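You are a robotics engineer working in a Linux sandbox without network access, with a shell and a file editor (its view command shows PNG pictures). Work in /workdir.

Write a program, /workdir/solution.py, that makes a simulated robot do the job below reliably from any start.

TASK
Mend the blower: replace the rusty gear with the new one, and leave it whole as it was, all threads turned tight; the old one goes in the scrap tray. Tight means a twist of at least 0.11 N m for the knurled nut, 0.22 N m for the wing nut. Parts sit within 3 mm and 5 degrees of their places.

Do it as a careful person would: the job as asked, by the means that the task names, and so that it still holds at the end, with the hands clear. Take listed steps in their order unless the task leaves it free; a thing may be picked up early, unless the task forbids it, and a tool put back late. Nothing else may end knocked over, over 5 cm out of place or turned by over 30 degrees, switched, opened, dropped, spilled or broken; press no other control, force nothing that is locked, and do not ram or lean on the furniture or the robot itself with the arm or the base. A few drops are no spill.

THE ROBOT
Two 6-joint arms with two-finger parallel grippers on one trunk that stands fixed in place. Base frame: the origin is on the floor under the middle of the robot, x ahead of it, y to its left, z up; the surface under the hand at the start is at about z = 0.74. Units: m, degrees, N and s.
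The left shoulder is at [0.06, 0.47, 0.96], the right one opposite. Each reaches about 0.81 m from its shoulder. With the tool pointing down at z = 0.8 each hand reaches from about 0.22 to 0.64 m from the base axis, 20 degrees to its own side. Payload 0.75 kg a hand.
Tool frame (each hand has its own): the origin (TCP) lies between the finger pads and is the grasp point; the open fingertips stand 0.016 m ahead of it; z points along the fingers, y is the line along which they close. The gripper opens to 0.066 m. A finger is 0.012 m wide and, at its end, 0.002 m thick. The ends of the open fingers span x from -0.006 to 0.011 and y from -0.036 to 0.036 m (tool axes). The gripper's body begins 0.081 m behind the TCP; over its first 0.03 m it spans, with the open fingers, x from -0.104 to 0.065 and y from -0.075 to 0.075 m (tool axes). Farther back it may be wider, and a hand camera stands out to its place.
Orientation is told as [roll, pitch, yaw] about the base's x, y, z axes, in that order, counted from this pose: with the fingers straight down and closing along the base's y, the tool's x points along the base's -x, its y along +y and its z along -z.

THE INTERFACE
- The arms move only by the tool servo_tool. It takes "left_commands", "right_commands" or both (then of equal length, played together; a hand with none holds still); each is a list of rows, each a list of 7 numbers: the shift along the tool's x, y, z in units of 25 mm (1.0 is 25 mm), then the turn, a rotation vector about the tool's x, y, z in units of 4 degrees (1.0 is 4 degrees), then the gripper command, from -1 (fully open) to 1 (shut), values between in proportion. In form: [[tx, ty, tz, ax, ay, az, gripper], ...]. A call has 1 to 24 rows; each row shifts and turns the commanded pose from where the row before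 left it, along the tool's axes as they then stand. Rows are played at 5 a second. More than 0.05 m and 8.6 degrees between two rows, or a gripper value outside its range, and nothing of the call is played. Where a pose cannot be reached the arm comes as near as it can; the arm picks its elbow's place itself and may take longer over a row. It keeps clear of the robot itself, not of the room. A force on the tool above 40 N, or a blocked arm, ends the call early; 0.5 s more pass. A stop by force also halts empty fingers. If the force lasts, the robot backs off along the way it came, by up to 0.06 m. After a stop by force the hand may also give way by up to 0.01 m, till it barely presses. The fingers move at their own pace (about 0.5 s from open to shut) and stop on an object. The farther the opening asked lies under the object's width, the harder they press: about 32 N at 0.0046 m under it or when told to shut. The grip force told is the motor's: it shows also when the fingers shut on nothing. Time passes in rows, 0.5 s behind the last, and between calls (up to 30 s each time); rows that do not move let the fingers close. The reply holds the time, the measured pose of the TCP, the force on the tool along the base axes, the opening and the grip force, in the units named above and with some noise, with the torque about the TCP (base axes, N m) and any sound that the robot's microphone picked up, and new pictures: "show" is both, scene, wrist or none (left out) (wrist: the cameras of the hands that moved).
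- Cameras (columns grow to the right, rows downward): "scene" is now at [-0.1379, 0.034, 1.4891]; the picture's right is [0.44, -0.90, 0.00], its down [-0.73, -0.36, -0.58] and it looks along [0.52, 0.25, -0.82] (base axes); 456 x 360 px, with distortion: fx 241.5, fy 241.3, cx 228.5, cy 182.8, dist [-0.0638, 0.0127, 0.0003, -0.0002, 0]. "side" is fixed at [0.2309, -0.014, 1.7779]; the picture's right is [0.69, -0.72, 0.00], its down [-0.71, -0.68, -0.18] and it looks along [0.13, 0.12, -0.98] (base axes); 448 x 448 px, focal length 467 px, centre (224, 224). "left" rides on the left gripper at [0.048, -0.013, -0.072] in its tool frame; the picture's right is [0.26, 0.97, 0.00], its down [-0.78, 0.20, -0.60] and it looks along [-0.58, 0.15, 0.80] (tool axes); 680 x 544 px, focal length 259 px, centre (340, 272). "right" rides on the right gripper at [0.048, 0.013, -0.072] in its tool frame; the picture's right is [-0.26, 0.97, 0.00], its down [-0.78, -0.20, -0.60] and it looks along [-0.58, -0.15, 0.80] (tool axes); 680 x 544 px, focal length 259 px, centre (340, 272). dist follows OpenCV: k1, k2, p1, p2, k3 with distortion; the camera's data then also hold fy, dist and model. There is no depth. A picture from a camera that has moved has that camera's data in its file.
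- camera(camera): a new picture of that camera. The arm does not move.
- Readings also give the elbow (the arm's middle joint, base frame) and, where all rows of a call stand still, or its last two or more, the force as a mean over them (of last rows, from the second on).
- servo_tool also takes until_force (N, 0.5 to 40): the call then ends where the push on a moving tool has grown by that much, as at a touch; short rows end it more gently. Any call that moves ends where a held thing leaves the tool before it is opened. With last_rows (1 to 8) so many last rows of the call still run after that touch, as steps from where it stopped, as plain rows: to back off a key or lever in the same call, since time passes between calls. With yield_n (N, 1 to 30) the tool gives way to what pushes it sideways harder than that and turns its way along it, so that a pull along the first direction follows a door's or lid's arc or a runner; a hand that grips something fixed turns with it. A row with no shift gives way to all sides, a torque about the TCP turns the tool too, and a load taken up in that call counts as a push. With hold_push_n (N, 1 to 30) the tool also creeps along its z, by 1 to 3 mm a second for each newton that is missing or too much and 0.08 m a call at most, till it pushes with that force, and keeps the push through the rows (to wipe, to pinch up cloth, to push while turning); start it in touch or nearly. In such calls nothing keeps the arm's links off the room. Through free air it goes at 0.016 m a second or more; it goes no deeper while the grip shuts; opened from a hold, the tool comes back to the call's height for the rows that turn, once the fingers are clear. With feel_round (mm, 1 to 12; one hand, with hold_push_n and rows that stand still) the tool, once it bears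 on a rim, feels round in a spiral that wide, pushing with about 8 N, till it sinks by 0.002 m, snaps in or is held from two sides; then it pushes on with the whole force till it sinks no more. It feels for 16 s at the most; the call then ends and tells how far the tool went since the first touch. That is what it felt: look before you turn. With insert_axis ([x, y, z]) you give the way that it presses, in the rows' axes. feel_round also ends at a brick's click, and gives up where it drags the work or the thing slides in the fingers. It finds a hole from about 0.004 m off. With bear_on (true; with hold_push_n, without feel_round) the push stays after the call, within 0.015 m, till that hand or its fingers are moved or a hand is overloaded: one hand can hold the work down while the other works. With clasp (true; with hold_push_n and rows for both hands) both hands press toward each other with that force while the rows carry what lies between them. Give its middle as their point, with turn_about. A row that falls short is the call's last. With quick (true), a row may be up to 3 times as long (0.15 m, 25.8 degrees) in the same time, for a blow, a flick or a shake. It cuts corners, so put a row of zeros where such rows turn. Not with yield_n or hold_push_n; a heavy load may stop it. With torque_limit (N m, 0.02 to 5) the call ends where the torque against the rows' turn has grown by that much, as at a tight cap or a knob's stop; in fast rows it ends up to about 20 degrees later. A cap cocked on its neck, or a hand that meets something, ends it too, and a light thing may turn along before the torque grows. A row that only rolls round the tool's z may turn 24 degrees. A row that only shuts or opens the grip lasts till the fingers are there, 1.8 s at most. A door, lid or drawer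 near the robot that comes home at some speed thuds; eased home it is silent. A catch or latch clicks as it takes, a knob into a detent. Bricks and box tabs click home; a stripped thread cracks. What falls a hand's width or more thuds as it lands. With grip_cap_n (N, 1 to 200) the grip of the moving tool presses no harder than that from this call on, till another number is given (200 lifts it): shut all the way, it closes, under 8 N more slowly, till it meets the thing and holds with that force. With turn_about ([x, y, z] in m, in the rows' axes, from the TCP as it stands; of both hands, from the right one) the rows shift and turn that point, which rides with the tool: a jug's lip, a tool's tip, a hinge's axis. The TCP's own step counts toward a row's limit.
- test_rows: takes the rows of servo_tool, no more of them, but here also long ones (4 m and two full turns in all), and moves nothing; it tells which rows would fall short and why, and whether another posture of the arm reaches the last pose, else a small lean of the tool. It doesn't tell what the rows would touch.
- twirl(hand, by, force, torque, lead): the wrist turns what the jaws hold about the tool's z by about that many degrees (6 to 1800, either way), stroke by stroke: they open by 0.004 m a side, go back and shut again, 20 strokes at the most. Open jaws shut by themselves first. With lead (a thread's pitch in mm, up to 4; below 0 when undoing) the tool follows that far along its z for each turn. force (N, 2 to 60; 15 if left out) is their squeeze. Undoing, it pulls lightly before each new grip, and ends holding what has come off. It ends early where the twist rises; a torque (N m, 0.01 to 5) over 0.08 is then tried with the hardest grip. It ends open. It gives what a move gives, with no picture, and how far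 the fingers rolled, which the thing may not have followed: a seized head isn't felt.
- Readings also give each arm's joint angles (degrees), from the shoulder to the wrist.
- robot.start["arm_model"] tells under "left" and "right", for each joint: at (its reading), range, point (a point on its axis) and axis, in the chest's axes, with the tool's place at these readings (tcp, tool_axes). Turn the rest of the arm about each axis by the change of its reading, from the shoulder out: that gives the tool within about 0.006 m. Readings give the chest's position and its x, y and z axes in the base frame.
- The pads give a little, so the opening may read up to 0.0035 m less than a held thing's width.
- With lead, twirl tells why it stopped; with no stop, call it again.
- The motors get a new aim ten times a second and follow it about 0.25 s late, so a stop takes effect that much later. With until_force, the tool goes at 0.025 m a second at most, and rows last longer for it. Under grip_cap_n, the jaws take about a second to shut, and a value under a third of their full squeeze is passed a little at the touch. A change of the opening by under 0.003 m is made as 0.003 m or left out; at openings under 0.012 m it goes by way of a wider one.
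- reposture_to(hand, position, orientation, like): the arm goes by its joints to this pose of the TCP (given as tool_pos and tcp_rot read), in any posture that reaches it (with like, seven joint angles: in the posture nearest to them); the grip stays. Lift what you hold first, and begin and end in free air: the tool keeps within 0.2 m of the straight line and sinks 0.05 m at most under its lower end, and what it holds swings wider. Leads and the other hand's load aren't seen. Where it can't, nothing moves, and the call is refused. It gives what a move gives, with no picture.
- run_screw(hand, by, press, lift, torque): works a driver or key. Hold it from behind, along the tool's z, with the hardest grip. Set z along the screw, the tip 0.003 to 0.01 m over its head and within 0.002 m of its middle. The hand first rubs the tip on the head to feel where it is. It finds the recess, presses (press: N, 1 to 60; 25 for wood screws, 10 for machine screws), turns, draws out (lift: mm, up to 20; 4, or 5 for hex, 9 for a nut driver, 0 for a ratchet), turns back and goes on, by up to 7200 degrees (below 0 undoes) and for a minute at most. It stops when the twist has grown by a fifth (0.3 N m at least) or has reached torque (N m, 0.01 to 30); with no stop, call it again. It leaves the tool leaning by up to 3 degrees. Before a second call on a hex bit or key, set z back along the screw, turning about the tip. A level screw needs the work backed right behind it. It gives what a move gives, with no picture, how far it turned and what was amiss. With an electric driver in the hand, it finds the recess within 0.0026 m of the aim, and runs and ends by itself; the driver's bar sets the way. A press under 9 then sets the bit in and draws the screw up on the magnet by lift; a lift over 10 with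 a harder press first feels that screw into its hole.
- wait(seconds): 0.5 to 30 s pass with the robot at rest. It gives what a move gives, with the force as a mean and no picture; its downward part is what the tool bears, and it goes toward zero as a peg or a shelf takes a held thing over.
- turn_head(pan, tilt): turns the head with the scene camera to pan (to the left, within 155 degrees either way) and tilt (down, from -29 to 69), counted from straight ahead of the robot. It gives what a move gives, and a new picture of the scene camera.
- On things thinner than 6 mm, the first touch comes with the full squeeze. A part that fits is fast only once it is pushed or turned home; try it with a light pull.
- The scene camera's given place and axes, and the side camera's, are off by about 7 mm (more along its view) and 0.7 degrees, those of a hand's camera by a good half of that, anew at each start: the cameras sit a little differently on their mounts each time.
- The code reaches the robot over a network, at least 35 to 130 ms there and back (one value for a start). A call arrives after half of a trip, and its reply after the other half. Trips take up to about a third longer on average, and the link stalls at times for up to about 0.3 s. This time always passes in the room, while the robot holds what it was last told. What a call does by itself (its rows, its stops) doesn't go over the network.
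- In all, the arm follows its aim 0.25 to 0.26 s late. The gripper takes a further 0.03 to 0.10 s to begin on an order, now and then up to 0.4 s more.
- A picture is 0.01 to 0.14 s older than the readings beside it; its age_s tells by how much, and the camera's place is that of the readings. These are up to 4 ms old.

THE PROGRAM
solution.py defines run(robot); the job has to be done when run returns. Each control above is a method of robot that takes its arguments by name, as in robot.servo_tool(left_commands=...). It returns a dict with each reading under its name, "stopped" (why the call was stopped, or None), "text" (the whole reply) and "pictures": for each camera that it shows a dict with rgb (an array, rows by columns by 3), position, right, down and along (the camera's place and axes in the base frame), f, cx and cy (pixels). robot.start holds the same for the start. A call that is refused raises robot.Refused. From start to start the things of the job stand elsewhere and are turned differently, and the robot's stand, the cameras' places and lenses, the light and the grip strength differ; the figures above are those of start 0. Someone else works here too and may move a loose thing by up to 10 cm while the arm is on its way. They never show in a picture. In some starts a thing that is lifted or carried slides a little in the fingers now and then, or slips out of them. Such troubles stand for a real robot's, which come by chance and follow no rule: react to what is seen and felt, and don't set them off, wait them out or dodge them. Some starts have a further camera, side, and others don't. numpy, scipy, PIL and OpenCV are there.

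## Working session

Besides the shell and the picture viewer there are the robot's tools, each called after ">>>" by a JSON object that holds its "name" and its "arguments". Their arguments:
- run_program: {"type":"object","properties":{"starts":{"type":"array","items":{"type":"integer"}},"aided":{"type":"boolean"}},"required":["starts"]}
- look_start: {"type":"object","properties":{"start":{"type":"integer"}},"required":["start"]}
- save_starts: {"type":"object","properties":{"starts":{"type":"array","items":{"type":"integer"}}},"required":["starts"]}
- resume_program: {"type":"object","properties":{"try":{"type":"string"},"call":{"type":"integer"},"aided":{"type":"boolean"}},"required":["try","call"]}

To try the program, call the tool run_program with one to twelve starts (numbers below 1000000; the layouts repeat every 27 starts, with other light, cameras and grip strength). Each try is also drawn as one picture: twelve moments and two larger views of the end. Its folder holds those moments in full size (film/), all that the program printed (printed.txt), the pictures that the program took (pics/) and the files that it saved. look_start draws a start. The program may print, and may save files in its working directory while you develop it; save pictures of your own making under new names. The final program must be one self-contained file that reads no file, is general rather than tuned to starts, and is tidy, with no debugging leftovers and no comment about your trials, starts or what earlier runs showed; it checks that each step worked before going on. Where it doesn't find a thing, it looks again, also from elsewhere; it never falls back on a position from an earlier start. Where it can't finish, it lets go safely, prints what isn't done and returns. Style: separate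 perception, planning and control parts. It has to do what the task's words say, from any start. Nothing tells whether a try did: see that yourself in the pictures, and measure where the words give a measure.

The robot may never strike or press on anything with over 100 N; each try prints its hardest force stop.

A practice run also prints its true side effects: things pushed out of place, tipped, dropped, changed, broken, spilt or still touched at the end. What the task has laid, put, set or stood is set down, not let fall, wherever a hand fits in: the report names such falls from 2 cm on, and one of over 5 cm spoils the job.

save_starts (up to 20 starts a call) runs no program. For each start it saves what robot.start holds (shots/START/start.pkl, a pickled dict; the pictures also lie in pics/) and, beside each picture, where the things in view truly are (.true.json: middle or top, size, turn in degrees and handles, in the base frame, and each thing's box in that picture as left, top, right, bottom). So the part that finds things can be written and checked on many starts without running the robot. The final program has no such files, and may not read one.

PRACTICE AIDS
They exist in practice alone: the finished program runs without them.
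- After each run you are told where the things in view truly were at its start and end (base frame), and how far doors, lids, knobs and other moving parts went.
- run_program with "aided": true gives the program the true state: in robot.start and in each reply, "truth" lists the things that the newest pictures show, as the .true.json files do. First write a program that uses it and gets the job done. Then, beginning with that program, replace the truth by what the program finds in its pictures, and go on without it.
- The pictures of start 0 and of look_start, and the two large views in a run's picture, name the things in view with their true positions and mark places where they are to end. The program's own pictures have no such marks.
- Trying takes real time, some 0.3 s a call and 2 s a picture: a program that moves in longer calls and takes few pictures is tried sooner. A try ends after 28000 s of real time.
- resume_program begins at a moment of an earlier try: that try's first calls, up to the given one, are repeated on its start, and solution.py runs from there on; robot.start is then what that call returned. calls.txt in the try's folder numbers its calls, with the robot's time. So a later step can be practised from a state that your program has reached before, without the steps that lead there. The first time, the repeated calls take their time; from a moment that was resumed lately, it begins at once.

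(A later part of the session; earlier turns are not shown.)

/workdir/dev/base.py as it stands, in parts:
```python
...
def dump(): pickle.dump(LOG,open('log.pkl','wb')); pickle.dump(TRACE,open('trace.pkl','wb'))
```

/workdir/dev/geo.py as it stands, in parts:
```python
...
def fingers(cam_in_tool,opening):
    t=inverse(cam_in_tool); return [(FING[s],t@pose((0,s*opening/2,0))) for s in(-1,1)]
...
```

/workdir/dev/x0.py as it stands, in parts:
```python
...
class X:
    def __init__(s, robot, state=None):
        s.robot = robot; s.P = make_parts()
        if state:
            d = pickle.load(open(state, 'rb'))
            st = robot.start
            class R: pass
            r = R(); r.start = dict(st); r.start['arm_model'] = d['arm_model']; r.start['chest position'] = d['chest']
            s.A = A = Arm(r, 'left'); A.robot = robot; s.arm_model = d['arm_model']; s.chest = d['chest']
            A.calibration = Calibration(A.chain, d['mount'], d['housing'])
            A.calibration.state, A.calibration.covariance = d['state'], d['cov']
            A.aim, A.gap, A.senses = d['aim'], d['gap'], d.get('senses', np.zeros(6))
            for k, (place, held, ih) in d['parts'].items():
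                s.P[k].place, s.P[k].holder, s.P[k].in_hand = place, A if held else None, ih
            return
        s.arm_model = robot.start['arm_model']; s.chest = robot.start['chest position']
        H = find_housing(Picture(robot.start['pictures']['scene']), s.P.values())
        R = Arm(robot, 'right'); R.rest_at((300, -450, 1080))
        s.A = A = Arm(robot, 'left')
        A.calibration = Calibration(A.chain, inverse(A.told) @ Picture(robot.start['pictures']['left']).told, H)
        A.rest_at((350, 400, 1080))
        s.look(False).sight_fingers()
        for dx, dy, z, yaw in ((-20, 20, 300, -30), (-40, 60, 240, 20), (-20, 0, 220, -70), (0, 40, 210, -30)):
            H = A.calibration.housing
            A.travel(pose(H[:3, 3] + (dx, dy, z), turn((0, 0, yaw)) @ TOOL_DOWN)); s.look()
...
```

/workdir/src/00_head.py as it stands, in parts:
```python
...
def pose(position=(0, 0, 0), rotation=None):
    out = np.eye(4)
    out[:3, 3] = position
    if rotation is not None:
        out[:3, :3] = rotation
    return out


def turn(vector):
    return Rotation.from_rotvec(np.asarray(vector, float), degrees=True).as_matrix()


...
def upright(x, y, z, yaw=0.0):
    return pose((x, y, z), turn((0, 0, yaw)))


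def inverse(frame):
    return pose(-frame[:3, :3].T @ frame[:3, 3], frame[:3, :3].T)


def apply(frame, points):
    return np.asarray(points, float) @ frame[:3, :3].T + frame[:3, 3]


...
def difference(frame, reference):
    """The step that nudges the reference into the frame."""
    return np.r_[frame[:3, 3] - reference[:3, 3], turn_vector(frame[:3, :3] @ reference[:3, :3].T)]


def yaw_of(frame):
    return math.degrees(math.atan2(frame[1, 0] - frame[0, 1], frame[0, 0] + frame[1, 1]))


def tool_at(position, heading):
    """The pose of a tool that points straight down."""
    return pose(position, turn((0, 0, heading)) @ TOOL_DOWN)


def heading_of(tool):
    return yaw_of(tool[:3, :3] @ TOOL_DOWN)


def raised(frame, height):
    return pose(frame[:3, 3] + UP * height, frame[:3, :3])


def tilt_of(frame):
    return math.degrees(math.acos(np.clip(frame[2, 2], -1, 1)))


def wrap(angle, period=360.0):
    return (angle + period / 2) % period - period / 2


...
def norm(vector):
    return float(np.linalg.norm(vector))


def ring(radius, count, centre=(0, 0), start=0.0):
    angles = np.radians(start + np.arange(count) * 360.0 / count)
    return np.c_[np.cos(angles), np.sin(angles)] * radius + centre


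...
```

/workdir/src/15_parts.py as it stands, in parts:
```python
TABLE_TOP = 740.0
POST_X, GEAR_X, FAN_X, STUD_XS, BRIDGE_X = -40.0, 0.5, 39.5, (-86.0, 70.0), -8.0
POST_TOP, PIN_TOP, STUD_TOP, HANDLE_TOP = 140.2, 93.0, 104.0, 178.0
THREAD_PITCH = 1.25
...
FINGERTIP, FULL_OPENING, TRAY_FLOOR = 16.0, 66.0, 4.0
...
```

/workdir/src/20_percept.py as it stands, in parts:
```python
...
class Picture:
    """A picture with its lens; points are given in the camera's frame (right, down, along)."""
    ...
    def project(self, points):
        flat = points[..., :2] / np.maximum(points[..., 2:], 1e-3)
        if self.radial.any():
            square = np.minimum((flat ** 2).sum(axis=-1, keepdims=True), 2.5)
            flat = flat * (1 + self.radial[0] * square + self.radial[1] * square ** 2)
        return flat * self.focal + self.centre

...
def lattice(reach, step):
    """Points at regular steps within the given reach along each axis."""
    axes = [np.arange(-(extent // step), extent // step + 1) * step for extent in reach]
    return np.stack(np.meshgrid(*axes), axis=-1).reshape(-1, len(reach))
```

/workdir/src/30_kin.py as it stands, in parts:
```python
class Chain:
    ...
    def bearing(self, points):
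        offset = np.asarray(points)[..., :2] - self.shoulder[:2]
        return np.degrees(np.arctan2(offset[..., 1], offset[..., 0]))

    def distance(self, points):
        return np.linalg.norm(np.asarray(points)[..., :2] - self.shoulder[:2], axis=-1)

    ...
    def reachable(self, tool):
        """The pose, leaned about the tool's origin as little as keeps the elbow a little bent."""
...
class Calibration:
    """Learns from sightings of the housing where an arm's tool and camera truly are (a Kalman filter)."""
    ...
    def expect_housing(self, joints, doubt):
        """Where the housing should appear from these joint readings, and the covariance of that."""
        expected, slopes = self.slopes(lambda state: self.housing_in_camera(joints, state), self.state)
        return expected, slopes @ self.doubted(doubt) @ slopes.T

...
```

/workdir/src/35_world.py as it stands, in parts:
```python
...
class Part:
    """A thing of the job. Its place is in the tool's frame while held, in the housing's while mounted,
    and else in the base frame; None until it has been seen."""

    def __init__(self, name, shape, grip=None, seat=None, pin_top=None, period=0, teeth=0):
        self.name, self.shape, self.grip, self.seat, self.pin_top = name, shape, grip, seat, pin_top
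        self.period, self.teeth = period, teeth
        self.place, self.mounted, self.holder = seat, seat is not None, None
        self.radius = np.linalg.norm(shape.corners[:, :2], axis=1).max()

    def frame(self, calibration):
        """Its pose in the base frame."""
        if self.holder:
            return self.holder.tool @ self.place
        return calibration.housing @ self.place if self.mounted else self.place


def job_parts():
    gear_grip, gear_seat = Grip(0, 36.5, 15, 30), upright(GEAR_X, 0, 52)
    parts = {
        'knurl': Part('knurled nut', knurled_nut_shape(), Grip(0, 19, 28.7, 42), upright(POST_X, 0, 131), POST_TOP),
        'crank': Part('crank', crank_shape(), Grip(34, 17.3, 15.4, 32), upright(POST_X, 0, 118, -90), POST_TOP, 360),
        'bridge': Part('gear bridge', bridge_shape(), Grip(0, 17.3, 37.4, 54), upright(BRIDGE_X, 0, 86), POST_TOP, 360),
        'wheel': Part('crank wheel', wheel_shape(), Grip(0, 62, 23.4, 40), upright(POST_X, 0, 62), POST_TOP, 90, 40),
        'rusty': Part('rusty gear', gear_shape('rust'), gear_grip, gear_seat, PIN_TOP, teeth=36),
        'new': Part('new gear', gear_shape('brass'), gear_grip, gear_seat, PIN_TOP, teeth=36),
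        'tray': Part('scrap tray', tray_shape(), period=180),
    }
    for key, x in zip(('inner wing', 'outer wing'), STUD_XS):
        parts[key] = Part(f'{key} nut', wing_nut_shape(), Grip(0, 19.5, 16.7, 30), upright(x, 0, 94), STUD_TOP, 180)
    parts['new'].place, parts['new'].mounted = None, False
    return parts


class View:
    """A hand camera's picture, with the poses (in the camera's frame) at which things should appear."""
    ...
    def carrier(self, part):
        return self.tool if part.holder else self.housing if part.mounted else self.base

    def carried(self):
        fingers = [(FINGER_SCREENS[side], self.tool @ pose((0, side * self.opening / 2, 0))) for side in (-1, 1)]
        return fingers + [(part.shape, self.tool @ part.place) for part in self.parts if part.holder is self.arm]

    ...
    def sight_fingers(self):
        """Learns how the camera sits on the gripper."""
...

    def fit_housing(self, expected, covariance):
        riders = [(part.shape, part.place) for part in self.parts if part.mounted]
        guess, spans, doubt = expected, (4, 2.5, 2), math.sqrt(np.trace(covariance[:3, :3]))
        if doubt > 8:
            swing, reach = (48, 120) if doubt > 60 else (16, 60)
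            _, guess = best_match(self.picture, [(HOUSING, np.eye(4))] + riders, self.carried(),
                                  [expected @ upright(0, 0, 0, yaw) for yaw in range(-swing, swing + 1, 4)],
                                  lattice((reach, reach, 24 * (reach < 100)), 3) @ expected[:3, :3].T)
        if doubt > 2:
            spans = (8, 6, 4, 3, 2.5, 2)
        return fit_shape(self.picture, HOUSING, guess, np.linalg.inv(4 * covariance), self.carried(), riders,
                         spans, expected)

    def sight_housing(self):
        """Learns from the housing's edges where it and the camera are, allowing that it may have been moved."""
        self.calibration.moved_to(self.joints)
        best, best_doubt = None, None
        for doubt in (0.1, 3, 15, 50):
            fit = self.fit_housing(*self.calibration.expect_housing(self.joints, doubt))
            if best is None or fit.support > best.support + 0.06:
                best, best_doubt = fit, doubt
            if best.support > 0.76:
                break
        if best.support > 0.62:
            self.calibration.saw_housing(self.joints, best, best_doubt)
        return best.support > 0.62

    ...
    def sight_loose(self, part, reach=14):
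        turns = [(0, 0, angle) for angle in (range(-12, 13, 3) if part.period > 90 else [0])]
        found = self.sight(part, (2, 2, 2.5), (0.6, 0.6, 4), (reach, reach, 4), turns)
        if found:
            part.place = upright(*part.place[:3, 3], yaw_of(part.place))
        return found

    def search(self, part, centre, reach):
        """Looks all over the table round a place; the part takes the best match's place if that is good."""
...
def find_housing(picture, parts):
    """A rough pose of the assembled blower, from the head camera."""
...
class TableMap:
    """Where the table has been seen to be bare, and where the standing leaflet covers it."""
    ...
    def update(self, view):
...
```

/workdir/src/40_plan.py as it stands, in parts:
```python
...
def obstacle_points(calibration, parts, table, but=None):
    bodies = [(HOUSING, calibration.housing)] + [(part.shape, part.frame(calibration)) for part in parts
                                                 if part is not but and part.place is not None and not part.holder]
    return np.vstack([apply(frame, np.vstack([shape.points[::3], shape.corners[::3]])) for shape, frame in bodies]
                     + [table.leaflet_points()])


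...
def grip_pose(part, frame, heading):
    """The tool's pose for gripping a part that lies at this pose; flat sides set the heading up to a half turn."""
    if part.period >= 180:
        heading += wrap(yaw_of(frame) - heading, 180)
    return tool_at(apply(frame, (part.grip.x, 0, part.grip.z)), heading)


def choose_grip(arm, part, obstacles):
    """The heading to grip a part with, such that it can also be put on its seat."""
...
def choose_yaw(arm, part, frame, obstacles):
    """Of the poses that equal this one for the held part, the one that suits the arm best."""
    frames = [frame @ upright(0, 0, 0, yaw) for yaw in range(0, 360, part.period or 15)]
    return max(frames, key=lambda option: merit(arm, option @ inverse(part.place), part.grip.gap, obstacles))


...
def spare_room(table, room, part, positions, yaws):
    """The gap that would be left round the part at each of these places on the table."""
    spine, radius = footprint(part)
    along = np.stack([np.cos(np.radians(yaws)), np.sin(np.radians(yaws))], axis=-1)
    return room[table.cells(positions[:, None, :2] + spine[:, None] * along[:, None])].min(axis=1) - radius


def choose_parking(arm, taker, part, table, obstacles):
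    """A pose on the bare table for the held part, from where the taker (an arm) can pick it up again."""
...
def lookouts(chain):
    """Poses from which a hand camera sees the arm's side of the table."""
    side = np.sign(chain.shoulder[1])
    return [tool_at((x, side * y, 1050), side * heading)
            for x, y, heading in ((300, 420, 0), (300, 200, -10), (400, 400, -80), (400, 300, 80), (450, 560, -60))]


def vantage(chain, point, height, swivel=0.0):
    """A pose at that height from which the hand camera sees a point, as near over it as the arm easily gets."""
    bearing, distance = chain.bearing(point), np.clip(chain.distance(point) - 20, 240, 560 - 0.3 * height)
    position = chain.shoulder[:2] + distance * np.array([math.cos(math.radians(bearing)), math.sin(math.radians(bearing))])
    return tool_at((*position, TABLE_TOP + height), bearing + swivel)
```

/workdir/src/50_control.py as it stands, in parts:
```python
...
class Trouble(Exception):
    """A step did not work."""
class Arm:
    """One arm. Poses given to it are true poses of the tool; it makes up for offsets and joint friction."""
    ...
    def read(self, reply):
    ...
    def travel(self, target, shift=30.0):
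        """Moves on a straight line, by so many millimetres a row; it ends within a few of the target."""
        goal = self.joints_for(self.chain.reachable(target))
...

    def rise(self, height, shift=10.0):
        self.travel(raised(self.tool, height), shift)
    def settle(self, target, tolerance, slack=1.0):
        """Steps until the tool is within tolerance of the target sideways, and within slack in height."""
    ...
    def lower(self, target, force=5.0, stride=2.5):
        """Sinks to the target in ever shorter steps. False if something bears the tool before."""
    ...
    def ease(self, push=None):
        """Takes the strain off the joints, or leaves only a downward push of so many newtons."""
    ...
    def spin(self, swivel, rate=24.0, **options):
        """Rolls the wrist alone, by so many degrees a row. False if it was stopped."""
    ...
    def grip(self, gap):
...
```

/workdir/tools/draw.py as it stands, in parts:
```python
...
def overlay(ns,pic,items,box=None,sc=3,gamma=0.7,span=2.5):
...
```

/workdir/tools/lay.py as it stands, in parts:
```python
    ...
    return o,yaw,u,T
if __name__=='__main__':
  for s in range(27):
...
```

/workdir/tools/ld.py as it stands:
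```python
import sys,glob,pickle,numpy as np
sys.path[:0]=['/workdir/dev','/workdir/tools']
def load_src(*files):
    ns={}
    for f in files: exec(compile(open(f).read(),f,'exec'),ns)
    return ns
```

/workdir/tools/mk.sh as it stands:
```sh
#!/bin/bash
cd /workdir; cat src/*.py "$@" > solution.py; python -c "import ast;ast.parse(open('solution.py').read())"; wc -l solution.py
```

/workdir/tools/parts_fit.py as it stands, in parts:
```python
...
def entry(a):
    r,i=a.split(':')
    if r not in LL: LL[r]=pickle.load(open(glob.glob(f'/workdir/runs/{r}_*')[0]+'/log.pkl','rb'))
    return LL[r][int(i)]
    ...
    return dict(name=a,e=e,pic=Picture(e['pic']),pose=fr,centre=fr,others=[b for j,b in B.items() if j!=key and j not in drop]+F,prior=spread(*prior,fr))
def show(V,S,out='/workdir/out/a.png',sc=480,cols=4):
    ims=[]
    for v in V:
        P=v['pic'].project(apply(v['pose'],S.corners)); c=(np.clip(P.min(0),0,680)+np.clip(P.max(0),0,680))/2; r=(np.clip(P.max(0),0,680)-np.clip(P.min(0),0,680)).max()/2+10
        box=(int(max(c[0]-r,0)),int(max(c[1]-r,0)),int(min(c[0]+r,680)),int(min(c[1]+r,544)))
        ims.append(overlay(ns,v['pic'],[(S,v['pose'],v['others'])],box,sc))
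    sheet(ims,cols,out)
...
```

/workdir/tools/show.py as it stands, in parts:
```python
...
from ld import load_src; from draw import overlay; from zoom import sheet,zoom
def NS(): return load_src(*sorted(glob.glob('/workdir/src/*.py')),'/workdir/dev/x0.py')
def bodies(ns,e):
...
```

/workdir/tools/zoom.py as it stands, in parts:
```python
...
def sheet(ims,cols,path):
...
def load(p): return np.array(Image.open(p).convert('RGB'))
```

```bash
cd /workdir; python - <<'EOF'
s=open('src/35_world.py').read()
s=s.replace("def fit_housing(self, expected, covariance):","def fit_housing(self, doubt):\n        expected, covariance = self.calibration.expect_housing(self.joints, doubt)")
s=s.replace("""        guess, spans, doubt = expected, (4, 2.5, 2), math.sqrt(np.trace(covariance[:3, :3]))
        if doubt > 8:
            swing, reach = (48, 120) if doubt > 60 else (16, 60)
""","""        guess, error = expected, math.sqrt(np.trace(covariance[:3, :3]))
        if error > 8:
            swing, reach = (48, (130, 130, 0)) if doubt > 30 else (16, (60, 60, 24))
""").replace("lattice((reach, reach, 24 * (reach < 100)), 3)","lattice(reach, 3)").replace("""        if doubt > 2:
            spans = (8, 6, 4, 3, 2.5, 2)
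""","""        spans = (8, 6, 4, 3, 2.5, 2) if error > 2 else (4, 2.5, 2)
""").replace("self.fit_housing(*self.calibration.expect_housing(self.joints, doubt))","self.fit_housing(doubt)")
s=s.replace('''    def __init__(self, name, shape, grip=None, seat=None, pin_top=None, period=0, teeth=0):
        self.name, self.shape, self.grip, self.seat, self.pin_top = name, shape, grip, seat, pin_top
''','''    def __init__(self, name, shape, grip=None, seat=None, gates=(), period=0, teeth=0):
        self.name, self.shape, self.grip, self.seat, self.gates = name, shape, grip, seat, gates
''').replace('''    and else in the base frame; None until it has been seen."""''','''    and else in the base frame; None until it has been seen. Its gates are the heights at which it meets a
    pin on its way down to its seat, and it looks the same after a turn by its period (0: by any angle)."""''')
s=s.replace("131), POST_TOP)","131), [POST_TOP])").replace("-90), POST_TOP, 360)","-90),\n                      [POST_TOP, SQUARE_TOP], 360)").replace("86), POST_TOP, 360)","86),\n                       [POST_TOP, SQUARE_TOP, HUB_TOP, STUD_TOP, PIN_TOP], 360)").replace("62), POST_TOP, 90","62), [POST_TOP], 90").replace("gear_seat, PIN_TOP","gear_seat, [PIN_TOP]").replace("94), STUD_TOP","94), [STUD_TOP]").replace("upright(POST_X, 0, 118, -90)","upright(POST_X, 0, HUB_TOP, -90)")
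open('src/35_world.py','w').write(s)
s=open('src/15_parts.py').read()
s=s.replace("POST_TOP, PIN_TOP, STUD_TOP, HANDLE_TOP = 140.2, 93.0, 104.0, 178.0","HANDLE_TOP, POST_TOP, SQUARE_TOP, HUB_TOP, STUD_TOP, PIN_TOP = 178.0, 140.2, 129.6, 118.0, 104.0, 93.0")
open('src/15_parts.py','w').write(s)
EOF
cat > src/55_skills.py <<'EOF'


class Fitter:
    """Finds, picks, sets down and mounts parts, with one arm at a time."""

    def __init__(self, robot):
        self.robot, self.parts, self.table = robot, job_parts(), TableMap()
        self.arms = [Arm(robot, side) for side in ('left', 'right')]
        self.arm, self.housing = None, None

    @property
    def held(self):
        return next((part for part in self.parts.values() if part.holder), None)

    def frame(self, part):
        return part.frame(self.arm.calibration)

    def obstacles(self, but=None):
        return obstacle_points(self.arm.calibration, self.parts.values(), self.table, but)

    def look(self):
        picture = Picture(self.robot.camera(camera=self.arm.side)['pictures'][self.arm.side])
        return View(self.arm, picture, list(self.parts.values()))

    def watch(self):
        """A view of the blower, from which the hand's place beside it has been learnt."""
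        for _ in range(2):
            if (view := self.look()).sight_housing():
                self.housing = self.arm.calibration.housing
                return view
        raise Trouble('the blower is not where it was')

    def begin(self):
        """Clears the head camera's view and finds the blower with it."""
        for arm in self.arms:
            arm.go_home()
        picture = self.robot.camera(camera='scene')['pictures']['scene']
        for pan, tilt in ((0, 55), (30, 55), (-30, 55), (10, 40), (None, None)):
            self.housing = find_housing(Picture(picture), self.parts.values())
            if self.housing is not None:
                return
            if pan is not None:
                picture = self.robot.turn_head(pan=pan, tilt=tilt)['pictures']['scene']
        raise Trouble('the blower was not found')

    def nearest_arm(self, point):
        return min(self.arms, key=lambda arm: arm.chain.distance(point))

    def use(self, arm):
        """Lets this arm take over; the other one goes home."""
        if arm is not self.arm:
            if self.arm:
                self.go_home()
            self.arm = arm
        if arm.calibration is None:
            self.calibrate()

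    def go_home(self):
        self.carry(self.arm.home)
        self.arm.go_home()

    def calibrate(self):
        """Learns the working arm's errors from its fingers and the blower, and maps its side of the table."""
        arm = self.arm
        arm.grip(FULL_OPENING)
        picture = Picture(self.robot.camera(camera=arm.side)['pictures'][arm.side])
        arm.calibration = Calibration(arm.chain, inverse(arm.told) @ picture.told, self.housing)
        views = [View(arm, picture, list(self.parts.values()))]
        fingers_seen, sightings = views[0].sight_fingers(), 0
        for height, swivel in ((300, 0), (250, 55), (230, -45), (215, 10), (280, -80), (260, 90), (240, -15)):
            arm.travel(vantage(arm.chain, arm.calibration.housing[:3, 3], height if sightings else 300, swivel))
            views.append(self.look())
            fingers_seen = fingers_seen or views[-1].sight_fingers()
            sightings += views[-1].sight_housing()
            if sightings == 4:
                break
        if sightings < 3 or not fingers_seen:
            arm.calibration = None
            raise Trouble(f'the {arm.side} hand camera could not make out the blower and the fingers')
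        self.housing = arm.calibration.housing
        for view in views:
            self.table.update(view)

    def cruise(self):
        """The height at which the hand and its load clear everything on the table."""
        hang = apply(self.held.place, self.held.shape.corners)[:, 2].max() if self.held else 0
        return TABLE_TOP + (HANDLE_TOP if self.parts['crank'].mounted else POST_TOP) + 25 + max(hang, FINGERTIP)

    def carry(self, target):
        """Goes up, across and down to the target."""
        arm, cruise = self.arm, self.cruise()
        if norm(arm.miss(target)[:2]) > 30 or abs(arm.miss(target)[5]) > 20:
            if arm.tool[2, 3] < cruise - 4:
                arm.rise(cruise - arm.tool[2, 3], 20)
            if target[2, 3] < cruise - 4:
                arm.travel(raised(target, cruise - target[2, 3]))
        arm.travel(target, 20)
        self.check_hold()

    def check_hold(self):
        part = self.held
        if part and self.arm.opening < part.grip.width - 5:
            frame = self.frame(part)
            part.holder, part.place = None, upright(*frame[:2, 3], TABLE_TOP, yaw_of(frame))
            raise Trouble(f'the {part.name} slipped out of the fingers')

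    def find(self, part):
        """Finds a loose part: where it was last seen, from higher up, and then from all over the table."""
        chain, last = self.arm.chain, part.place
        self.arm.grip(FULL_OPENING)
        if last is not None:
            spot = apply(last, (part.grip.x if part.grip else 0, 0, 0))
            self.carry(vantage(chain, spot, 130, np.clip(self.arm.swivel, -60, 60)))
            if self.look().sight_loose(part):
                return
        poses = [vantage(chain, last[:3, 3], 240, swivel) for swivel in (-70, 70)] if last is not None else []
        for index, tool in enumerate(poses + lookouts(chain)):
            self.carry(tool)
            view = self.look()
            centre, reach = (last[:3, 3], 130) if index < len(poses) else (apply(tool, (-40, 0, 0)), 280)
            if view.search(part, centre, reach):
                self.carry(vantage(chain, part.place[:3, 3], 130, np.clip(self.arm.swivel, -60, 60)))
                if self.look().sight_loose(part, 30):
                    return
            part.place = last
            self.table.update(view)
        raise Trouble(f'the {part.name} was not found')

    def sight(self, part):
        """Looks at a part that is about to be gripped."""
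        if not part.mounted:
            if not self.look().sight_loose(part, 8):
                raise Trouble(f'the {part.name} is not where it was')
        elif part is self.parts['crank']:
            turns = [(0, tilt, yaw) for tilt in (0, 3, 6) for yaw in range(-12, 13, 3)]
            part.place = upright(*part.seat[:3, 3], yaw_of(part.place))
            if not self.watch().sight(part, (0.8, 0.8, 1.5), 3, turns=turns):
                raise Trouble('the crank is not where it was')
        else:
            self.watch()

    def grasp(self, part):
        arm = self.arm
        if not part.mounted:
            self.find(part)
        heading = choose_grip(arm, part, self.obstacles(part))

        def target():
            return arm.chain.reachable(grip_pose(part, self.frame(part), heading))

        arm.grip(part.grip.gap)
        self.carry(raised(target(), 35))
        self.sight(part)
        arm.lower(raised(target(), 4))
        self.sight(part)
        arm.lower(target())
        arm.settle(target(), 0.6)
        if norm(arm.miss(target())[:3]) > 3:
            raise Trouble(f'the hand did not get down to the {part.name}')
        self.close_on(part)
        self.take(part)

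    def close_on(self, part):
        self.arm.grip(0)
        if abs(self.arm.opening - part.grip.width) > 2.5:
            raise Trouble(f'the fingers did not close on the {part.name} as they should')

    def take(self, part):
        place = inverse(self.arm.tool) @ self.frame(part)
        place[1, 3] -= apply(place, (part.grip.x, 0, part.grip.z - 12))[1]
        part.place, part.holder, part.mounted = place, self.arm, False

    def sight_held(self, view):
        self.check_hold()
        if not view.sight_held(self.held) and not self.look().sight_held(self.held):
            raise Trouble(f'the {self.held.name} cannot be made out in the fingers')

    def take_off(self, part):
        """Lifts a mounted part off its pins."""
        self.grasp(part)
        free = TABLE_TOP + part.gates[0] + 8
        self.arm.rise(free - self.frame(part)[2, 3], 5)
        self.check_hold()
        if self.frame(part)[2, 3] < free - 7:
            raise Trouble(f'the {part.name} does not come off')

    def let_go(self):
        """Opens the fingers round the held part where it stands, and lifts them clear."""
        arm, part = self.arm, self.held
        arm.ease()
        frame = self.frame(part)
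        part.holder, part.place = None, upright(*frame[:3, 3], yaw_of(frame))
        arm.grip(part.grip.gap)
        arm.rise(35)

    def set_down(self, frame):
        """Stands the held part at a pose, feeling for the ground."""
        arm, part = self.arm, self.held
        target = arm.chain.reachable(frame @ inverse(part.place))
        target = pose(frame[:3, 3] - apply(target, part.place[:3, 3])) @ target
        self.carry(raised(target, 20))
        if arm.lower(raised(target, -14)) or self.frame(part)[2, 3] > frame[2, 3] + 12:
            raise Trouble(f'the {part.name} did not come to stand')
        self.let_go()
        self.look().sight_loose(part)

    def park(self, taker=None):
        """Puts the held part on a bare spot of the table."""
        arm, part = self.arm, self.held
        self.carry(raised(arm.tool, max(self.cruise() - arm.tool[2, 3], 0)))
        self.sight_held(self.look())
        for _ in range(4):
            frame = choose_parking(arm, taker or arm, part, self.table, self.obstacles())
            if frame is None:
                break
            above = frame @ inverse(part.place)
            self.carry(raised(above, self.cruise() - above[2, 3]))
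            view = self.look()
            self.sight_held(view)
            self.table.update(view)
            room = self.table.room(self.obstacles())
            if spare_room(self.table, room, part, frame[None, :3, 3], np.array([yaw_of(frame)]))[0] > 5:
                return self.set_down(frame)
        raise Trouble(f'there is no room on the table for the {part.name}')

    def over_seat(self, goal, height):
        """The tool's pose, at its present lean, with the held part over its seat at a height above the table."""
        part, frame = self.held, self.frame(self.held)
        goal = self.arm.calibration.housing @ goal
        swing = wrap(yaw_of(goal @ inverse(frame)), part.period) if part.period > 180 or part.period == 90 else 0
        return upright(*goal[:2, 3], goal[2, 3] + height - part.seat[2, 3], swing) @ pose(-frame[:3, 3]) @ self.arm.tool

    def line_up(self, goal, height):
        """Brings the held part over its pins, checked by a picture taken there."""
        self.arm.lower(self.over_seat(goal, height))
        for _ in range(4):
            self.sight_held(self.watch())
            miss = self.arm.miss(self.over_seat(goal, height))
            if norm(miss[:2]) < 0.3 and abs(miss[5]) * self.held.radius < 20:
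                break
            self.arm.settle(self.over_seat(goal, height), 0.2, 1.5)

    def come_over(self, goal):
        """Carries the held part to above its pins, upright."""
        part = self.held
        for height in (22, 10):
            self.carry(raised(self.arm.calibration.housing @ goal @ inverse(part.place), part.gates[0] + height - goal[2, 3]))
            self.sight_held(self.watch())

    def put_on(self, part):
        """Lowers the held part over its pins onto its seat."""
        arm, housing = self.arm, self.arm.calibration.housing
        goal = inverse(housing) @ choose_yaw(arm, part, housing @ part.seat, self.obstacles())
        self.come_over(goal)
        for gate in part.gates[len(part.gates) > 1:]:
            for offset in [(0, 0)] + list(ring(0.7, 4)) + list(ring(1.2, 6, start=30)):
                self.line_up(goal, gate + 3)
                if arm.lower(pose((*offset, 0)) @ self.over_seat(goal, gate - 4), 4, 2):
                    break
                arm.rise(gate + 4 + TABLE_TOP - self.frame(part)[2, 3])
            else:
                raise Trouble(f'the {part.name} does not go onto its pins')
        seat = goal[2, 3]
        if part.gates[-1] - seat > 20:
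            arm.travel(self.over_seat(goal, seat + 4), 5)
        arm.lower(raised(arm.tool, TABLE_TOP + seat - 5 - self.frame(part)[2, 3]))
        self.sight_held(self.watch())
        if self.frame(part)[2, 3] - arm.calibration.housing[2, 3] > seat + 2:
            raise Trouble(f'the {part.name} does not go down onto its seat')
        self.let_go()
        part.place, part.mounted = upright(*goal[:3, 3], yaw_of(inverse(arm.calibration.housing) @ part.place)), True
        if not self.watch().sight(part, (0.5, 0.5, 2), 2) or abs(part.place[2, 3] - seat) > 2.5:
            raise Trouble(f'the {part.name} is not on its seat')


class NutFitter(Fitter):
    """Also runs nuts off and on. A wing nut is turned by its ears, and pinched only where it is about to be loose."""

    def sight_nut(self, nut):
        """Learns how far up its stud a nut is, and where the ears stand; gives their turn from where they were expected."""
        view, expected = self.watch(), nut.place
        turns = [(0, 0, angle) for angle in range(-90, 90, 6)] if nut.period else [(0, 0, 0)]
        if not view.sight(nut, (0.5, 0.5, 1.0), (0.5, 0.5, 5), turns=turns):
            raise Trouble(f'the {nut.name} is not on its thread')
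        seen = nut.place
        nut.place = upright(*expected[:2, 3], (expected[2, 3] + seen[2, 3]) / 2, yaw_of(seen))
        return wrap(yaw_of(seen) - yaw_of(expected), 180) if nut.period else 0.0

    def approach_nut(self, nut, sense, pinch):
        """Brings the open fingers round a nut, with the wrist rolled back for a stroke in this sense."""
        arm, start, slip = self.arm, -sense * SWIVEL_LIMIT, 0.0

        def target(height):
            return arm.chain.reachable(tool_at(apply(self.frame(nut), (0, 0, height)), heading_of(arm.tool)))

        def astride():
            return start + sense * (sense * (arm.swivel + yaw_of(self.frame(nut)) - heading_of(arm.tool) - start) % 180)

        arm.grip(nut.grip.gap if pinch else 26)
        if nut.period:
            arm.travel(target(48), 12)
            for _ in range(3):
                arm.spin(astride())
                slip += self.sight_nut(nut)
                if abs(wrap(astride() - arm.swivel, 180)) < (6 if pinch else 15):
                    break
        else:
            arm.spin(start)
            self.sight_nut(nut)
        if pinch:
            arm.lower(target(nut.grip.z))
            arm.settle(target(nut.grip.z), 0.5)
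        else:
            arm.travel(target(28), 8)
            arm.settle(target(27), 1.5, 3)
        if norm(arm.miss(target(nut.grip.z if pinch else 27))[:3]) > (3 if pinch else 5):
            raise Trouble(f'the hand did not get down to the {nut.name}')
        return slip

    def turn_nut(self, nut, sense, slack=0.0, **options):
        """Rolls the wrist to its end; the nut follows after the slack. Gives the nut's turn."""
        before = self.arm.swivel
        self.arm.spin(sense * SWIVEL_LIMIT, **options)
        angle = sense * max(sense * (self.arm.swivel - before) - slack, 0)
        if nut.mounted:
            nut.place = nut.place @ upright(0, 0, angle / 360 * THREAD_PITCH, angle)
        return angle

    def push_ears(self, nut, sense, **options):
        angle = self.approach_nut(nut, sense, False)
        self.arm.ease()
        slack = EAR_SLACK + sense * wrap(yaw_of(self.frame(nut)) - heading_of(self.arm.tool), 180)
        return angle + self.turn_nut(nut, sense, slack, **options)

    def comes_off(self):
        """Pulls lightly; true if the pinched nut rises with the hand."""
        start = self.arm.tool
        self.arm.rise(12, 4)
        return self.arm.tool[2, 3] - start[2, 3] > 6

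    def unscrew(self, nut):
        """Ends with the nut in the fingers."""
        arm, turned = self.arm, 0.0
        arm.grip(nut.grip.gap)
        self.carry(tool_at(apply(self.frame(nut), (0, 0, 50)), arm.chain.bearing(self.frame(nut)[:3, 3])))
        self.sight_nut(nut)
        while nut.period and turned < 4.6 * 360:
            turned += self.push_ears(nut, 1)
            arm.spin(arm.swivel - 20)
        while turned < 9 * 360:
            turned += self.approach_nut(nut, 1, True)
            self.close_on(nut)
            arm.ease()
            turned += self.turn_nut(nut, 1)
            place = nut.place
            self.take(nut)
            if turned > 5.4 * 360 and self.comes_off() and self.look().sight_held(nut):
                return
            arm.ease()
            nut.place, nut.holder, nut.mounted = place, None, True
        raise Trouble(f'the {nut.name} does not come off')


EAR_SLACK = 41.0
EOF
cat > dev/h.py <<'EOF'


# ---- development harness ----
import pickle, time, os, traceback
np.set_printoptions(precision=2, suppress=True, linewidth=200)
LOG, DEV = [], dict(calls=0, f=None, quiet=False, truth=None)
class Proxy:
    def __init__(s, robot): s._r = robot; s.start = robot.start; s.Refused = robot.Refused; s.last = robot.start
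    def __getattr__(s, name):
        def call(**kw):
            DEV['calls'] += 1
            r = getattr(s._r, name)(**kw); s.last = r
            if r.get('truth') is not None and name == 'camera': DEV['truth'] = r['truth']
            if name == 'servo_tool':
                ex = [l for l in r['text'].split('\n') if not l.startswith(('left_', 'right_', 'chest', 'head', 'time', 'ok')) and l.strip()]
                if r['stopped'] or len(ex) > 1: print('   [%d]' % DEV['calls'], r['stopped'], ex)
            return r
        return call
def hframe(f, T): return difference(inverse(f.arm.calibration.housing) @ T, np.eye(4))
def where(f):
    A = f.arm
    return 'tool %s sw %.0f lean %.1f op %.1f push %.1f Tz %.2f' % (hframe(f, A.tool)[:3].round(1), A.swivel, 180 - tilt_of(A.tool), A.opening, A.push, A.torque[2])
def truth(name):
    t = DEV['truth']; t = t if isinstance(t, list) else (t or {}).get('things', [])
    return [(x.get('centre'), x.get('yaw'), x.get('tilt'), x.get('foot_top_z')) for x in t if x['name'] == name]
def wrap_method(cls, name, after=None, before=None):
    old = getattr(cls, name)
    def new(self, *a, **k):
        if before: before(self, *a, **k)
        t = time.process_time(); r = old(self, *a, **k)
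        if after: after(self, r, time.process_time() - t, *a, **k)
        return r
    setattr(cls, name, new)
def log_view(v):
    c = v.calibration
    ok, jpg = cv2.imencode('.png', v.picture.rgb.astype(np.uint8))
    v.index = len(LOG)
    LOG.append(dict(call=DEV['calls'], png=jpg, lens=(v.picture.focal, v.picture.centre), side=v.arm.side, housing=v.housing, tool=v.tool, base=v.base, opening=v.opening, truth=DEV['truth'],
                    parts={k: v.carrier(p) @ p.place for k, p in DEV['f'].parts.items() if p.place is not None}, held=[k for k, p in DEV['f'].parts.items() if p.holder]))
def relog(v):
    e = LOG[v.index]; e.update(housing=v.housing, tool=v.tool, base=v.base, parts={k: v.carrier(p) @ p.place for k, p in DEV['f'].parts.items() if p.place is not None})
wrap_method(View, '__init__', lambda v, r, t, *a: log_view(v))
def a_fit_housing(v, fit, t, doubt):
    d = difference(fit.pose, v.housing); R = v.housing[:3, :3].T
    print('   #%d housing doubt %g sup %.2f len %d' % (v.index, doubt, fit.support, fit.length), (R @ d[:3]).round(1), (R @ d[3:]).round(1), 'cpu %.1f' % t)
wrap_method(View, 'fit_housing', a_fit_housing)
wrap_method(View, 'sight_housing', lambda v, r, t: relog(v))
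def a_fit_part(v, fit, t, part, guess, prior):
    d = difference(fit.pose, v.carrier(part) @ part.place); R = fit.pose[:3, :3].T; h = inverse(v.housing) @ fit.pose
    print('   #%d %s%s sup %.2f len %d d' % (v.index, part.name, ' (held)' if part.holder else '', fit.support, fit.length), (R @ d[:3]).round(1), (R @ d[3:]).round(1), 'at', h[:3, 3].round(1), 'yaw %.1f tilt %.1f cpu %.1f' % (yaw_of(h), tilt_of(h), t))
wrap_method(View, 'fit_part', a_fit_part)
wrap_method(View, 'sight', lambda v, r, t, *a, **k: relog(v))
wrap_method(View, 'search', lambda v, r, t, part, *a: (relog(v), print('   #%d search' % v.index, part.name, r, '%.2f' % DEV['score'], part.place[:2, 3] if r else '', 'cpu %.1f' % t)))
_best_match = best_match
def best_match(*a, **k):
    r = _best_match(*a, **k); DEV['score'] = r[0]; return r
def a_move(name):
    def after(A, r, t, target, *a, **k):
        n = DEV['calls'] - DEV['c0'][name]
        if A.calibration is not None and not DEV['quiet']: print('    %s %s n=%d miss' % (name, r, n), A.miss(target)[[0, 1, 2, 5]].round(1), where(DEV['f']))
    def before(A, *a, **k): DEV.setdefault('c0', {})[name] = DEV['calls']
    wrap_method(Arm, name, after, before)
for n in ('lower', 'settle', 'travel'): a_move(n)
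def announce(cls, name):
    wrap_method(cls, name, before=lambda f, *a, **k: print(' %s' % name, *[getattr(x, 'name', x) for x in a if not isinstance(x, np.ndarray)], '[call %d t %.0f]' % (DEV['calls'], f.robot.last['time_s'])))
for n in ('calibrate', 'find', 'grasp', 'take_off', 'park', 'set_down', 'put_on', 'line_up', 'let_go'): announce(Fitter, n)
wrap_method(NutFitter, 'turn_nut', lambda f, r, t, nut, *a, **k: print('  turned %.0f' % r, where(f), 'z %.1f' % hframe(f, f.frame(nut))[2]))
wrap_method(Arm, 'grip', lambda A, r, t, gap: gap == 0 and print('    grip %.1f sq %.1f' % (A.opening, A.squeeze)))
def flush():
    pickle.dump(LOG, open('log.pkl', 'wb'))
def save(f, name):
    d = dict(calls=DEV['calls'], model=f.robot.start['arm_model'], chest=f.robot.start['chest position'], housing=f.housing, arm=f.arm and f.arm.side, table=(f.table.bare, f.table.leaflet),
             arms={A.side: dict(aim=A.aim, gap=A.gap, senses=A.senses, cal=A.calibration and {k: v for k, v in A.calibration.__dict__.items() if k != 'chain'}) for A in f.arms},
             parts={k: (p.place, p.mounted, p.holder and p.holder.side) for k, p in f.parts.items()}, extra={k: v for k, v in f.__dict__.items() if isinstance(v, (int, float))})
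    pickle.dump(d, open(name + '.state', 'wb')); print('SAVED', name, 'call', DEV['calls'], 't', f.robot.last['time_s'])
def make(cls, robot, state=None):
    R = Proxy(robot)
    if state:
        d = pickle.load(open(state, 'rb')); R.start = dict(R.start); R.start['arm_model'] = d['model']; R.start['chest position'] = d['chest']; DEV['calls'] = d['calls']
    DEV['f'] = f = cls(R)
    if state:
        arms = {A.side: A for A in f.arms}; f.housing, f.arm = d['housing'], arms.get(d['arm']); f.table.bare, f.table.leaflet = d['table']; f.__dict__.update(d['extra'])
        for s, a in d['arms'].items():
            A = arms[s]; A.aim, A.gap, A.senses = a['aim'], a['gap'], a['senses']
            if a['cal']: A.calibration = Calibration(A.chain, np.eye(4), np.eye(4)); A.calibration.__dict__.update(a['cal'])
        for k, (place, mounted, holder) in d['parts'].items():
            p = f.parts[k]; p.place, p.mounted, p.holder = place, mounted, arms.get(holder)
    return f
def guarded(body):
    def run(robot):
        try: body(robot)
        except Exception: traceback.print_exc(file=__import__('sys').stdout); save(DEV['f'], 'fail')
        flush()
    return run
EOF
cat > dev/y1.py <<'EOF'
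@guarded
def run(robot):
    f = make(NutFitter, robot); P = f.parts
    f.begin(); f.use(f.nearest_arm(f.housing[:3, 3])); save(f, 'cal')
    f.find(P['new']); save(f, 'found')
    f.unscrew(P['knurl']); save(f, 'knurl_held'); f.park(); save(f, 'knurl')
    f.take_off(P['crank']); f.park(); save(f, 'crank')
    for k in ('inner wing', 'outer wing'):
        f.unscrew(P[k]); f.park(); save(f, k.split()[0])
    for k in ('bridge', 'wheel'):
        f.take_off(P[k]); f.park(); save(f, k)
    f.take_off(P['rusty']); save(f, 'rusty_held')
EOF
tools/mk.sh dev/h.py dev/y1.py
```

```text
1695 solution.py
```

>>> {"name": "run_program", "arguments": {"starts": [4], "aided": true}}

```text
start 4: the program crashed; ended at 4 s after 3 calls; force stops 0; side effects: none; picture: runs/032_start4/film.png
truly, at the start (base frame, m): blower housing middle [0.404, 0.052, 0.81], turned -86.0 degrees; new gear middle [0.505, 0.27, 0.757], turned -135.0 degrees; crank wheel middle [0.399, 0.112, 0.836], turned -86.0 degrees; gear bridge middle [0.402, 0.08, 0.83], turned -86.0 degrees; crank middle [0.361, 0.11, 0.886], turned -176.0 degrees; knurled nut middle [0.399, 0.112, 0.879], turned -86.0 degrees; wing nut middle [0.396, 0.158, 0.846], turned -86.0 degrees; wing nut middle [0.407, 0.003, 0.846], turned -86.0 degrees; rusty gear middle [0.402, 0.072, 0.808], turned -86.0 degrees; tray top [0.409, -0.175, 0.744], turned -80.0 degrees; scrap tray middle [0.409, -0.175, 0.754], turned -80.0 degrees
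truly, at the end (base frame, m): blower housing middle [0.404, 0.052, 0.81], turned -86.0 degrees; new gear middle [0.505, 0.27, 0.757], turned -135.0 degrees; crank wheel middle [0.399, 0.112, 0.836], turned -86.0 degrees; gear bridge middle [0.402, 0.08, 0.83], turned -86.0 degrees; crank middle [0.361, 0.11, 0.886], turned -176.0 degrees; knurled nut middle [0.399, 0.112, 0.879], turned -86.0 degrees; wing nut middle [0.396, 0.158, 0.846], turned -86.0 degrees; wing nut middle [0.407, 0.003, 0.846], turned -86.0 degrees; rusty gear middle [0.402, 0.072, 0.808], turned -86.0 degrees; tray top [0.409, -0.175, 0.744], turned -80.0 degrees; scrap tray middle [0.409, -0.175, 0.754], turned -80.0 degrees
^^^^^^^^^^^^^^^^^^^^^^^^^^^
  File "solution.py", line 1281, in use
    self.calibrate()
    ~~~~~~~~~~~~~~^^
  File "solution.py", line 1618, in new
    if before: before(self, *a, **k)
               ~~~~~~^^^^^^^^^^^^^^^
  File "solution.py", line 1654, in <lambda>
    wrap_method(cls, name, before=lambda f, *a, **k: print(' %s' % name, *[getattr(x, 'name', x) for x in a if not isinstance(x, np.ndarray)], '[call %d t %.0f]' % (DEV['calls'], f.robot.last['time_s'])))
                                                                                                                                                                                   ~~~~~~~~~~~~^^^^^^^^^^
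KeyError: 'time_s'
Traceback (most recent call last):
  File "solution.py", line 1680, in run
    try: body(robot)
         ~~~~^^^^^^^
  File "solution.py", line 1687, in run
    f.begin(); f.use(f.nearest_arm(f.housing[:3, 3])); save(f, 'cal')
               ~~~~~^^^^^^^^^^^^^^^^^^^^^^^^^^^^^^^^^
  File "solution.py", line 1281, in use
    self.calibrate()
    ~~~~~~~~~~~~~~^^
  File "solution.py", line 1618, in new
    if before: before(self, *a, **k)
               ~~~~~~^^^^^^^^^^^^^^^
  File "solution.py", line 1654, in <lambda>
    wrap_method(cls, name, before=lambda f, *a, **k: print(' %s' % name, *[getattr(x, 'name', x) for x in a if not isinstance(x, np.ndarray)], '[call %d t %.0f]' % (DEV['calls'], f.robot.last['time_s'])))
                                                                                                                                                                                   ~~~~~~~~~~~~^^^^^^^^^^
KeyError: 'time_s'

During handling of the above exception, another exception occurred:

Traceback (most recent call last):
  File "solution.py", line 1681, in run
    except Exception: traceback.print_exc(file=__import__('sys').stdout); save(DEV['f'], 'fail')
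                                                                          ~~~~^^^^^^^^^^^^^^^^^^
  File "solution.py", line 1664, in save
    pickle.dump(d, open(name + '.state', 'wb')); print('SAVED', name, 'call', DEV['calls'], 't', f.robot.last['time_s'])
                                                                                                 ~~~~~~~~~~~~^^^^^^^^^^
KeyError: 'time_s'
```

>>> {"name": "run_program", "arguments": {"starts": [4], "aided": true}}

```text
start 4: the program ran to its end; ended at 73 s after 48 calls; force stops 0; side effects: none; picture: runs/033_start4/film.png
truly, at the start (base frame, m): blower housing middle [0.404, 0.052, 0.81], turned -86.0 degrees; new gear middle [0.505, 0.27, 0.757], turned -135.0 degrees; crank wheel middle [0.399, 0.112, 0.836], turned -86.0 degrees; gear bridge middle [0.402, 0.08, 0.83], turned -86.0 degrees; crank middle [0.361, 0.11, 0.886], turned -176.0 degrees; knurled nut middle [0.399, 0.112, 0.879], turned -86.0 degrees; wing nut middle [0.396, 0.158, 0.846], turned -86.0 degrees; wing nut middle [0.407, 0.003, 0.846], turned -86.0 degrees; rusty gear middle [0.402, 0.072, 0.808], turned -86.0 degrees; tray top [0.409, -0.175, 0.744], turned -80.0 degrees; scrap tray middle [0.409, -0.175, 0.754], turned -80.0 degrees
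truly, at the end (base frame, m): blower housing middle [0.404, 0.052, 0.81], turned -86.0 degrees; new gear middle [0.505, 0.27, 0.757], turned -135.0 degrees; crank wheel middle [0.399, 0.112, 0.836], turned -86.0 degrees; gear bridge middle [0.402, 0.08, 0.83], turned -86.0 degrees; crank middle [0.361, 0.11, 0.885], turned -176.0 degrees; knurled nut middle [0.399, 0.112, 0.881], turned -111.0 degrees; wing nut middle [0.396, 0.158, 0.846], turned -86.0 degrees; wing nut middle [0.407, 0.003, 0.846], turned -86.0 degrees; rusty gear middle [0.402, 0.072, 0.808], turned -86.0 degrees; tray top [0.409, -0.175, 0.744], turned -80.0 degrees; blower leaflet middle [0.673, 0.203, 0.873], turned -95.0 degrees; scrap tray middle [0.409, -0.175, 0.754], turned -80.0 degrees
 None n=1 miss [ 0.4 -0.9 -1.  -0.3] tool [-146.8  -91.1  311. ] sw 36 lean 0.3 op 66.1 push 0.2 Tz -0.04
   #6 search new gear True 0.70 [502.65 255.25] cpu 1.1
    travel None n=1 miss [ 1.6 -1.5 -0.1  0.3] tool [-200.4   95.9  219.1] sw 33 lean 0.1 op 66.1 push 0.2 Tz 0.01
    travel None n=1 miss [ 1.1 -1.  -0.8 -0.2] tool [-199.9   96.4  130.7] sw 34 lean 0.1 op 66.1 push 0.2 Tz -0.02
   #7 new gear sup 0.65 len 168 d [3.4 0.7 3.2] [-0.  -0.  -5.1] at [-189.2  118.2    3.2] yaw 81.5 tilt 0.0 cpu 0.1
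SAVED found call 21 t 42.3
    travel None n=1 miss [-0.3  0.8  2.1  0.2] tool [-199.8   95.5  216.9] sw 34 lean 0.7 op 42.0 push -9.1 Tz -0.01
    travel None n=1 miss [ 0.2 -0.6 -1.9 -0.1] tool [-40.6  -0.2 220.8] sw -2 lean 0.1 op 42.0 push -0.1 Tz 0.01
    travel None n=1 miss [-0.4  0.5  0.3 -0.2] tool [-39.5   0.4 180.7] sw -2 lean 0.3 op 42.0 push 0.9 Tz 0.08
   #8 housing doubt 0.1 sup 0.93 len 907 [ 0.3  0.4 -0.4] [0. 0. 0.] cpu 0.0
   #8 knurled nut sup 0.85 len 244 d [0.  0.3 0.3] [-0.1 -0.   0. ] at [-40.    0.3 131.3] yaw 0.0 tilt 0.1 cpu 0.0
   #9 housing doubt 0.1 sup 0.85 len 761 [-0.1 -0.6  0.9] [-0.2 -0.1 -0.3] cpu 0.1
   #9 knurled nut sup 0.60 len 158 d [-0.3 -0.1  0. ] [ 0.  -0.1  0. ] at [-40.3  -0.1 131.2] yaw 0.0 tilt 0.1 cpu 0.0
    lower True n=5 miss [ 0.5 -0.   1.2 -0.1] tool [-40.   -0.5 149. ] sw -169 lean 0.2 op 42.0 push 0.4 Tz -0.01
    settle True n=7 miss [-0.   0.2  0.7  0. ] tool [-39.8   0.  149.4] sw -169 lean 0.2 op 42.0 push -2.3 Tz -0.03
    grip 29.0 sq 33.1
  turned 338 tool [-40.7   0.6 150.5] sw 169 lean 0.3 op 28.7 push -3.7 Tz 0.00 z 132.4
   #10 housing doubt 0.1 sup 0.94 len 687 [ 0.1  0.4 -0.2] [-0.  -0.1 -0.1] cpu 0.0
   #10 knurled nut sup 0.52 len 189 d [-0.2 -0.  -0.5] [ 0.  -0.  -0.2] at [-40.2   0.  131.9] yaw -21.7 tilt 0.0 cpu 0.0
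Traceback (most recent call last):
  File "solution.py", line 1680, in run
    try: body(robot)
         ~~~~^^^^^^^
  File "solution.py", line 1689, in run
    f.unscrew(P['knurl']); save(f, 'knurl_held'); f.park(); save(f, 'knurl')
    ~~~~~~~~~^^^^^^^^^^^^
  File "solution.py", line 1576, in unscrew
    turned += self.approach_nut(nut, 1, True)
              ~~~~~~~~~~~~~~~~~^^^^^^^^^^^^^^
  File "solution.py", line 1534, in approach_nut
    self.sight_nut(nut)
    ~~~~~~~~~~~~~~^^^^^
  File "solution.py", line 1509, in sight_nut
    raise Trouble(f'the {nut.name} is not on its thread')
<run_path>.Trouble: the knurled nut is not on its thread
SAVED fail call 48 t 73.0
```

```bash
cd /workdir; cat > tools/v.py <<'EOF'
# v.py run idx[:part] ... [sc=..] [cols=..] [raw] : overlays on logged views (new log format)
import sys,pickle,glob,numpy as np,cv2
sys.path.insert(0,'/workdir/tools')
from ld import load_src; from draw import overlay; from zoom import sheet
def NS(): return load_src(*sorted(glob.glob('/workdir/src/*.py')))
def load(run):
    return pickle.load(open(sorted(glob.glob(f'/workdir/runs/{run}*'))[0]+'/log.pkl','rb'))
def picture(ns,e):
    f,c=e['lens']; return ns['Picture'](dict(rgb=cv2.imdecode(e['png'],-1),f=f[0],fy=f[1],cx=c[0]+.5,cy=c[1]+.5,right=[1,0,0],down=[0,1,0],along=[0,0,1],position=[0,0,0]))
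def bodies(ns,e,P=None):
    P=P or ns['job_parts'](); B={'housing':(ns['HOUSING'],e['housing'])}
    for k,f in e['parts'].items(): B[k]=(P[k].shape,f)
    return B,[(ns['FINGER_SCREENS'][s],e['tool']@ns['pose']((0,s*e['opening']/2,0))) for s in(-1,1)]
if __name__=='__main__':
    ns=NS(); L=load(sys.argv[1]); a=sys.argv[2:]; kw=dict(x.split('=') for x in a if '=' in x); ims=[]; P=ns['job_parts']()
    for x in a:
        if not x.lstrip('-')[0].isdigit(): continue
        i,*only=x.split(':'); e=L[int(i)]; pic=picture(ns,e); B,F=bodies(ns,e,P)
        it=[(s,f,[b for j,b in B.items() if j!=k]+F) for k,(s,f) in B.items() if not only or any(k.startswith(o) for o in only)]
        box=(0,0,680,544)
        if only:
            Q=np.vstack([pic.project(ns['apply'](f,s.corners)) for s,f,o in it]); m=int(kw.get('m',15)); l,t=np.clip(Q.min(0)-m,0,500).astype(int); r,b=np.clip(Q.max(0)+m,[l+30,t+30],[680,544]).astype(int); box=(l,t,r,b)
        im=overlay(ns,pic,[] if 'raw' in a else it,box,int(kw.get('sc',480))); cv2.putText(im,x,(3,14),0,0.5,(255,255,0),1); ims.append(im)
    sheet(ims,int(kw.get('cols',4)),'/workdir/out/a.png')
EOF
python tools/v.py 033 7:new 8:knurl 9:knurl 10:knurl 7 9 10 6
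```

```text
(no output)
```

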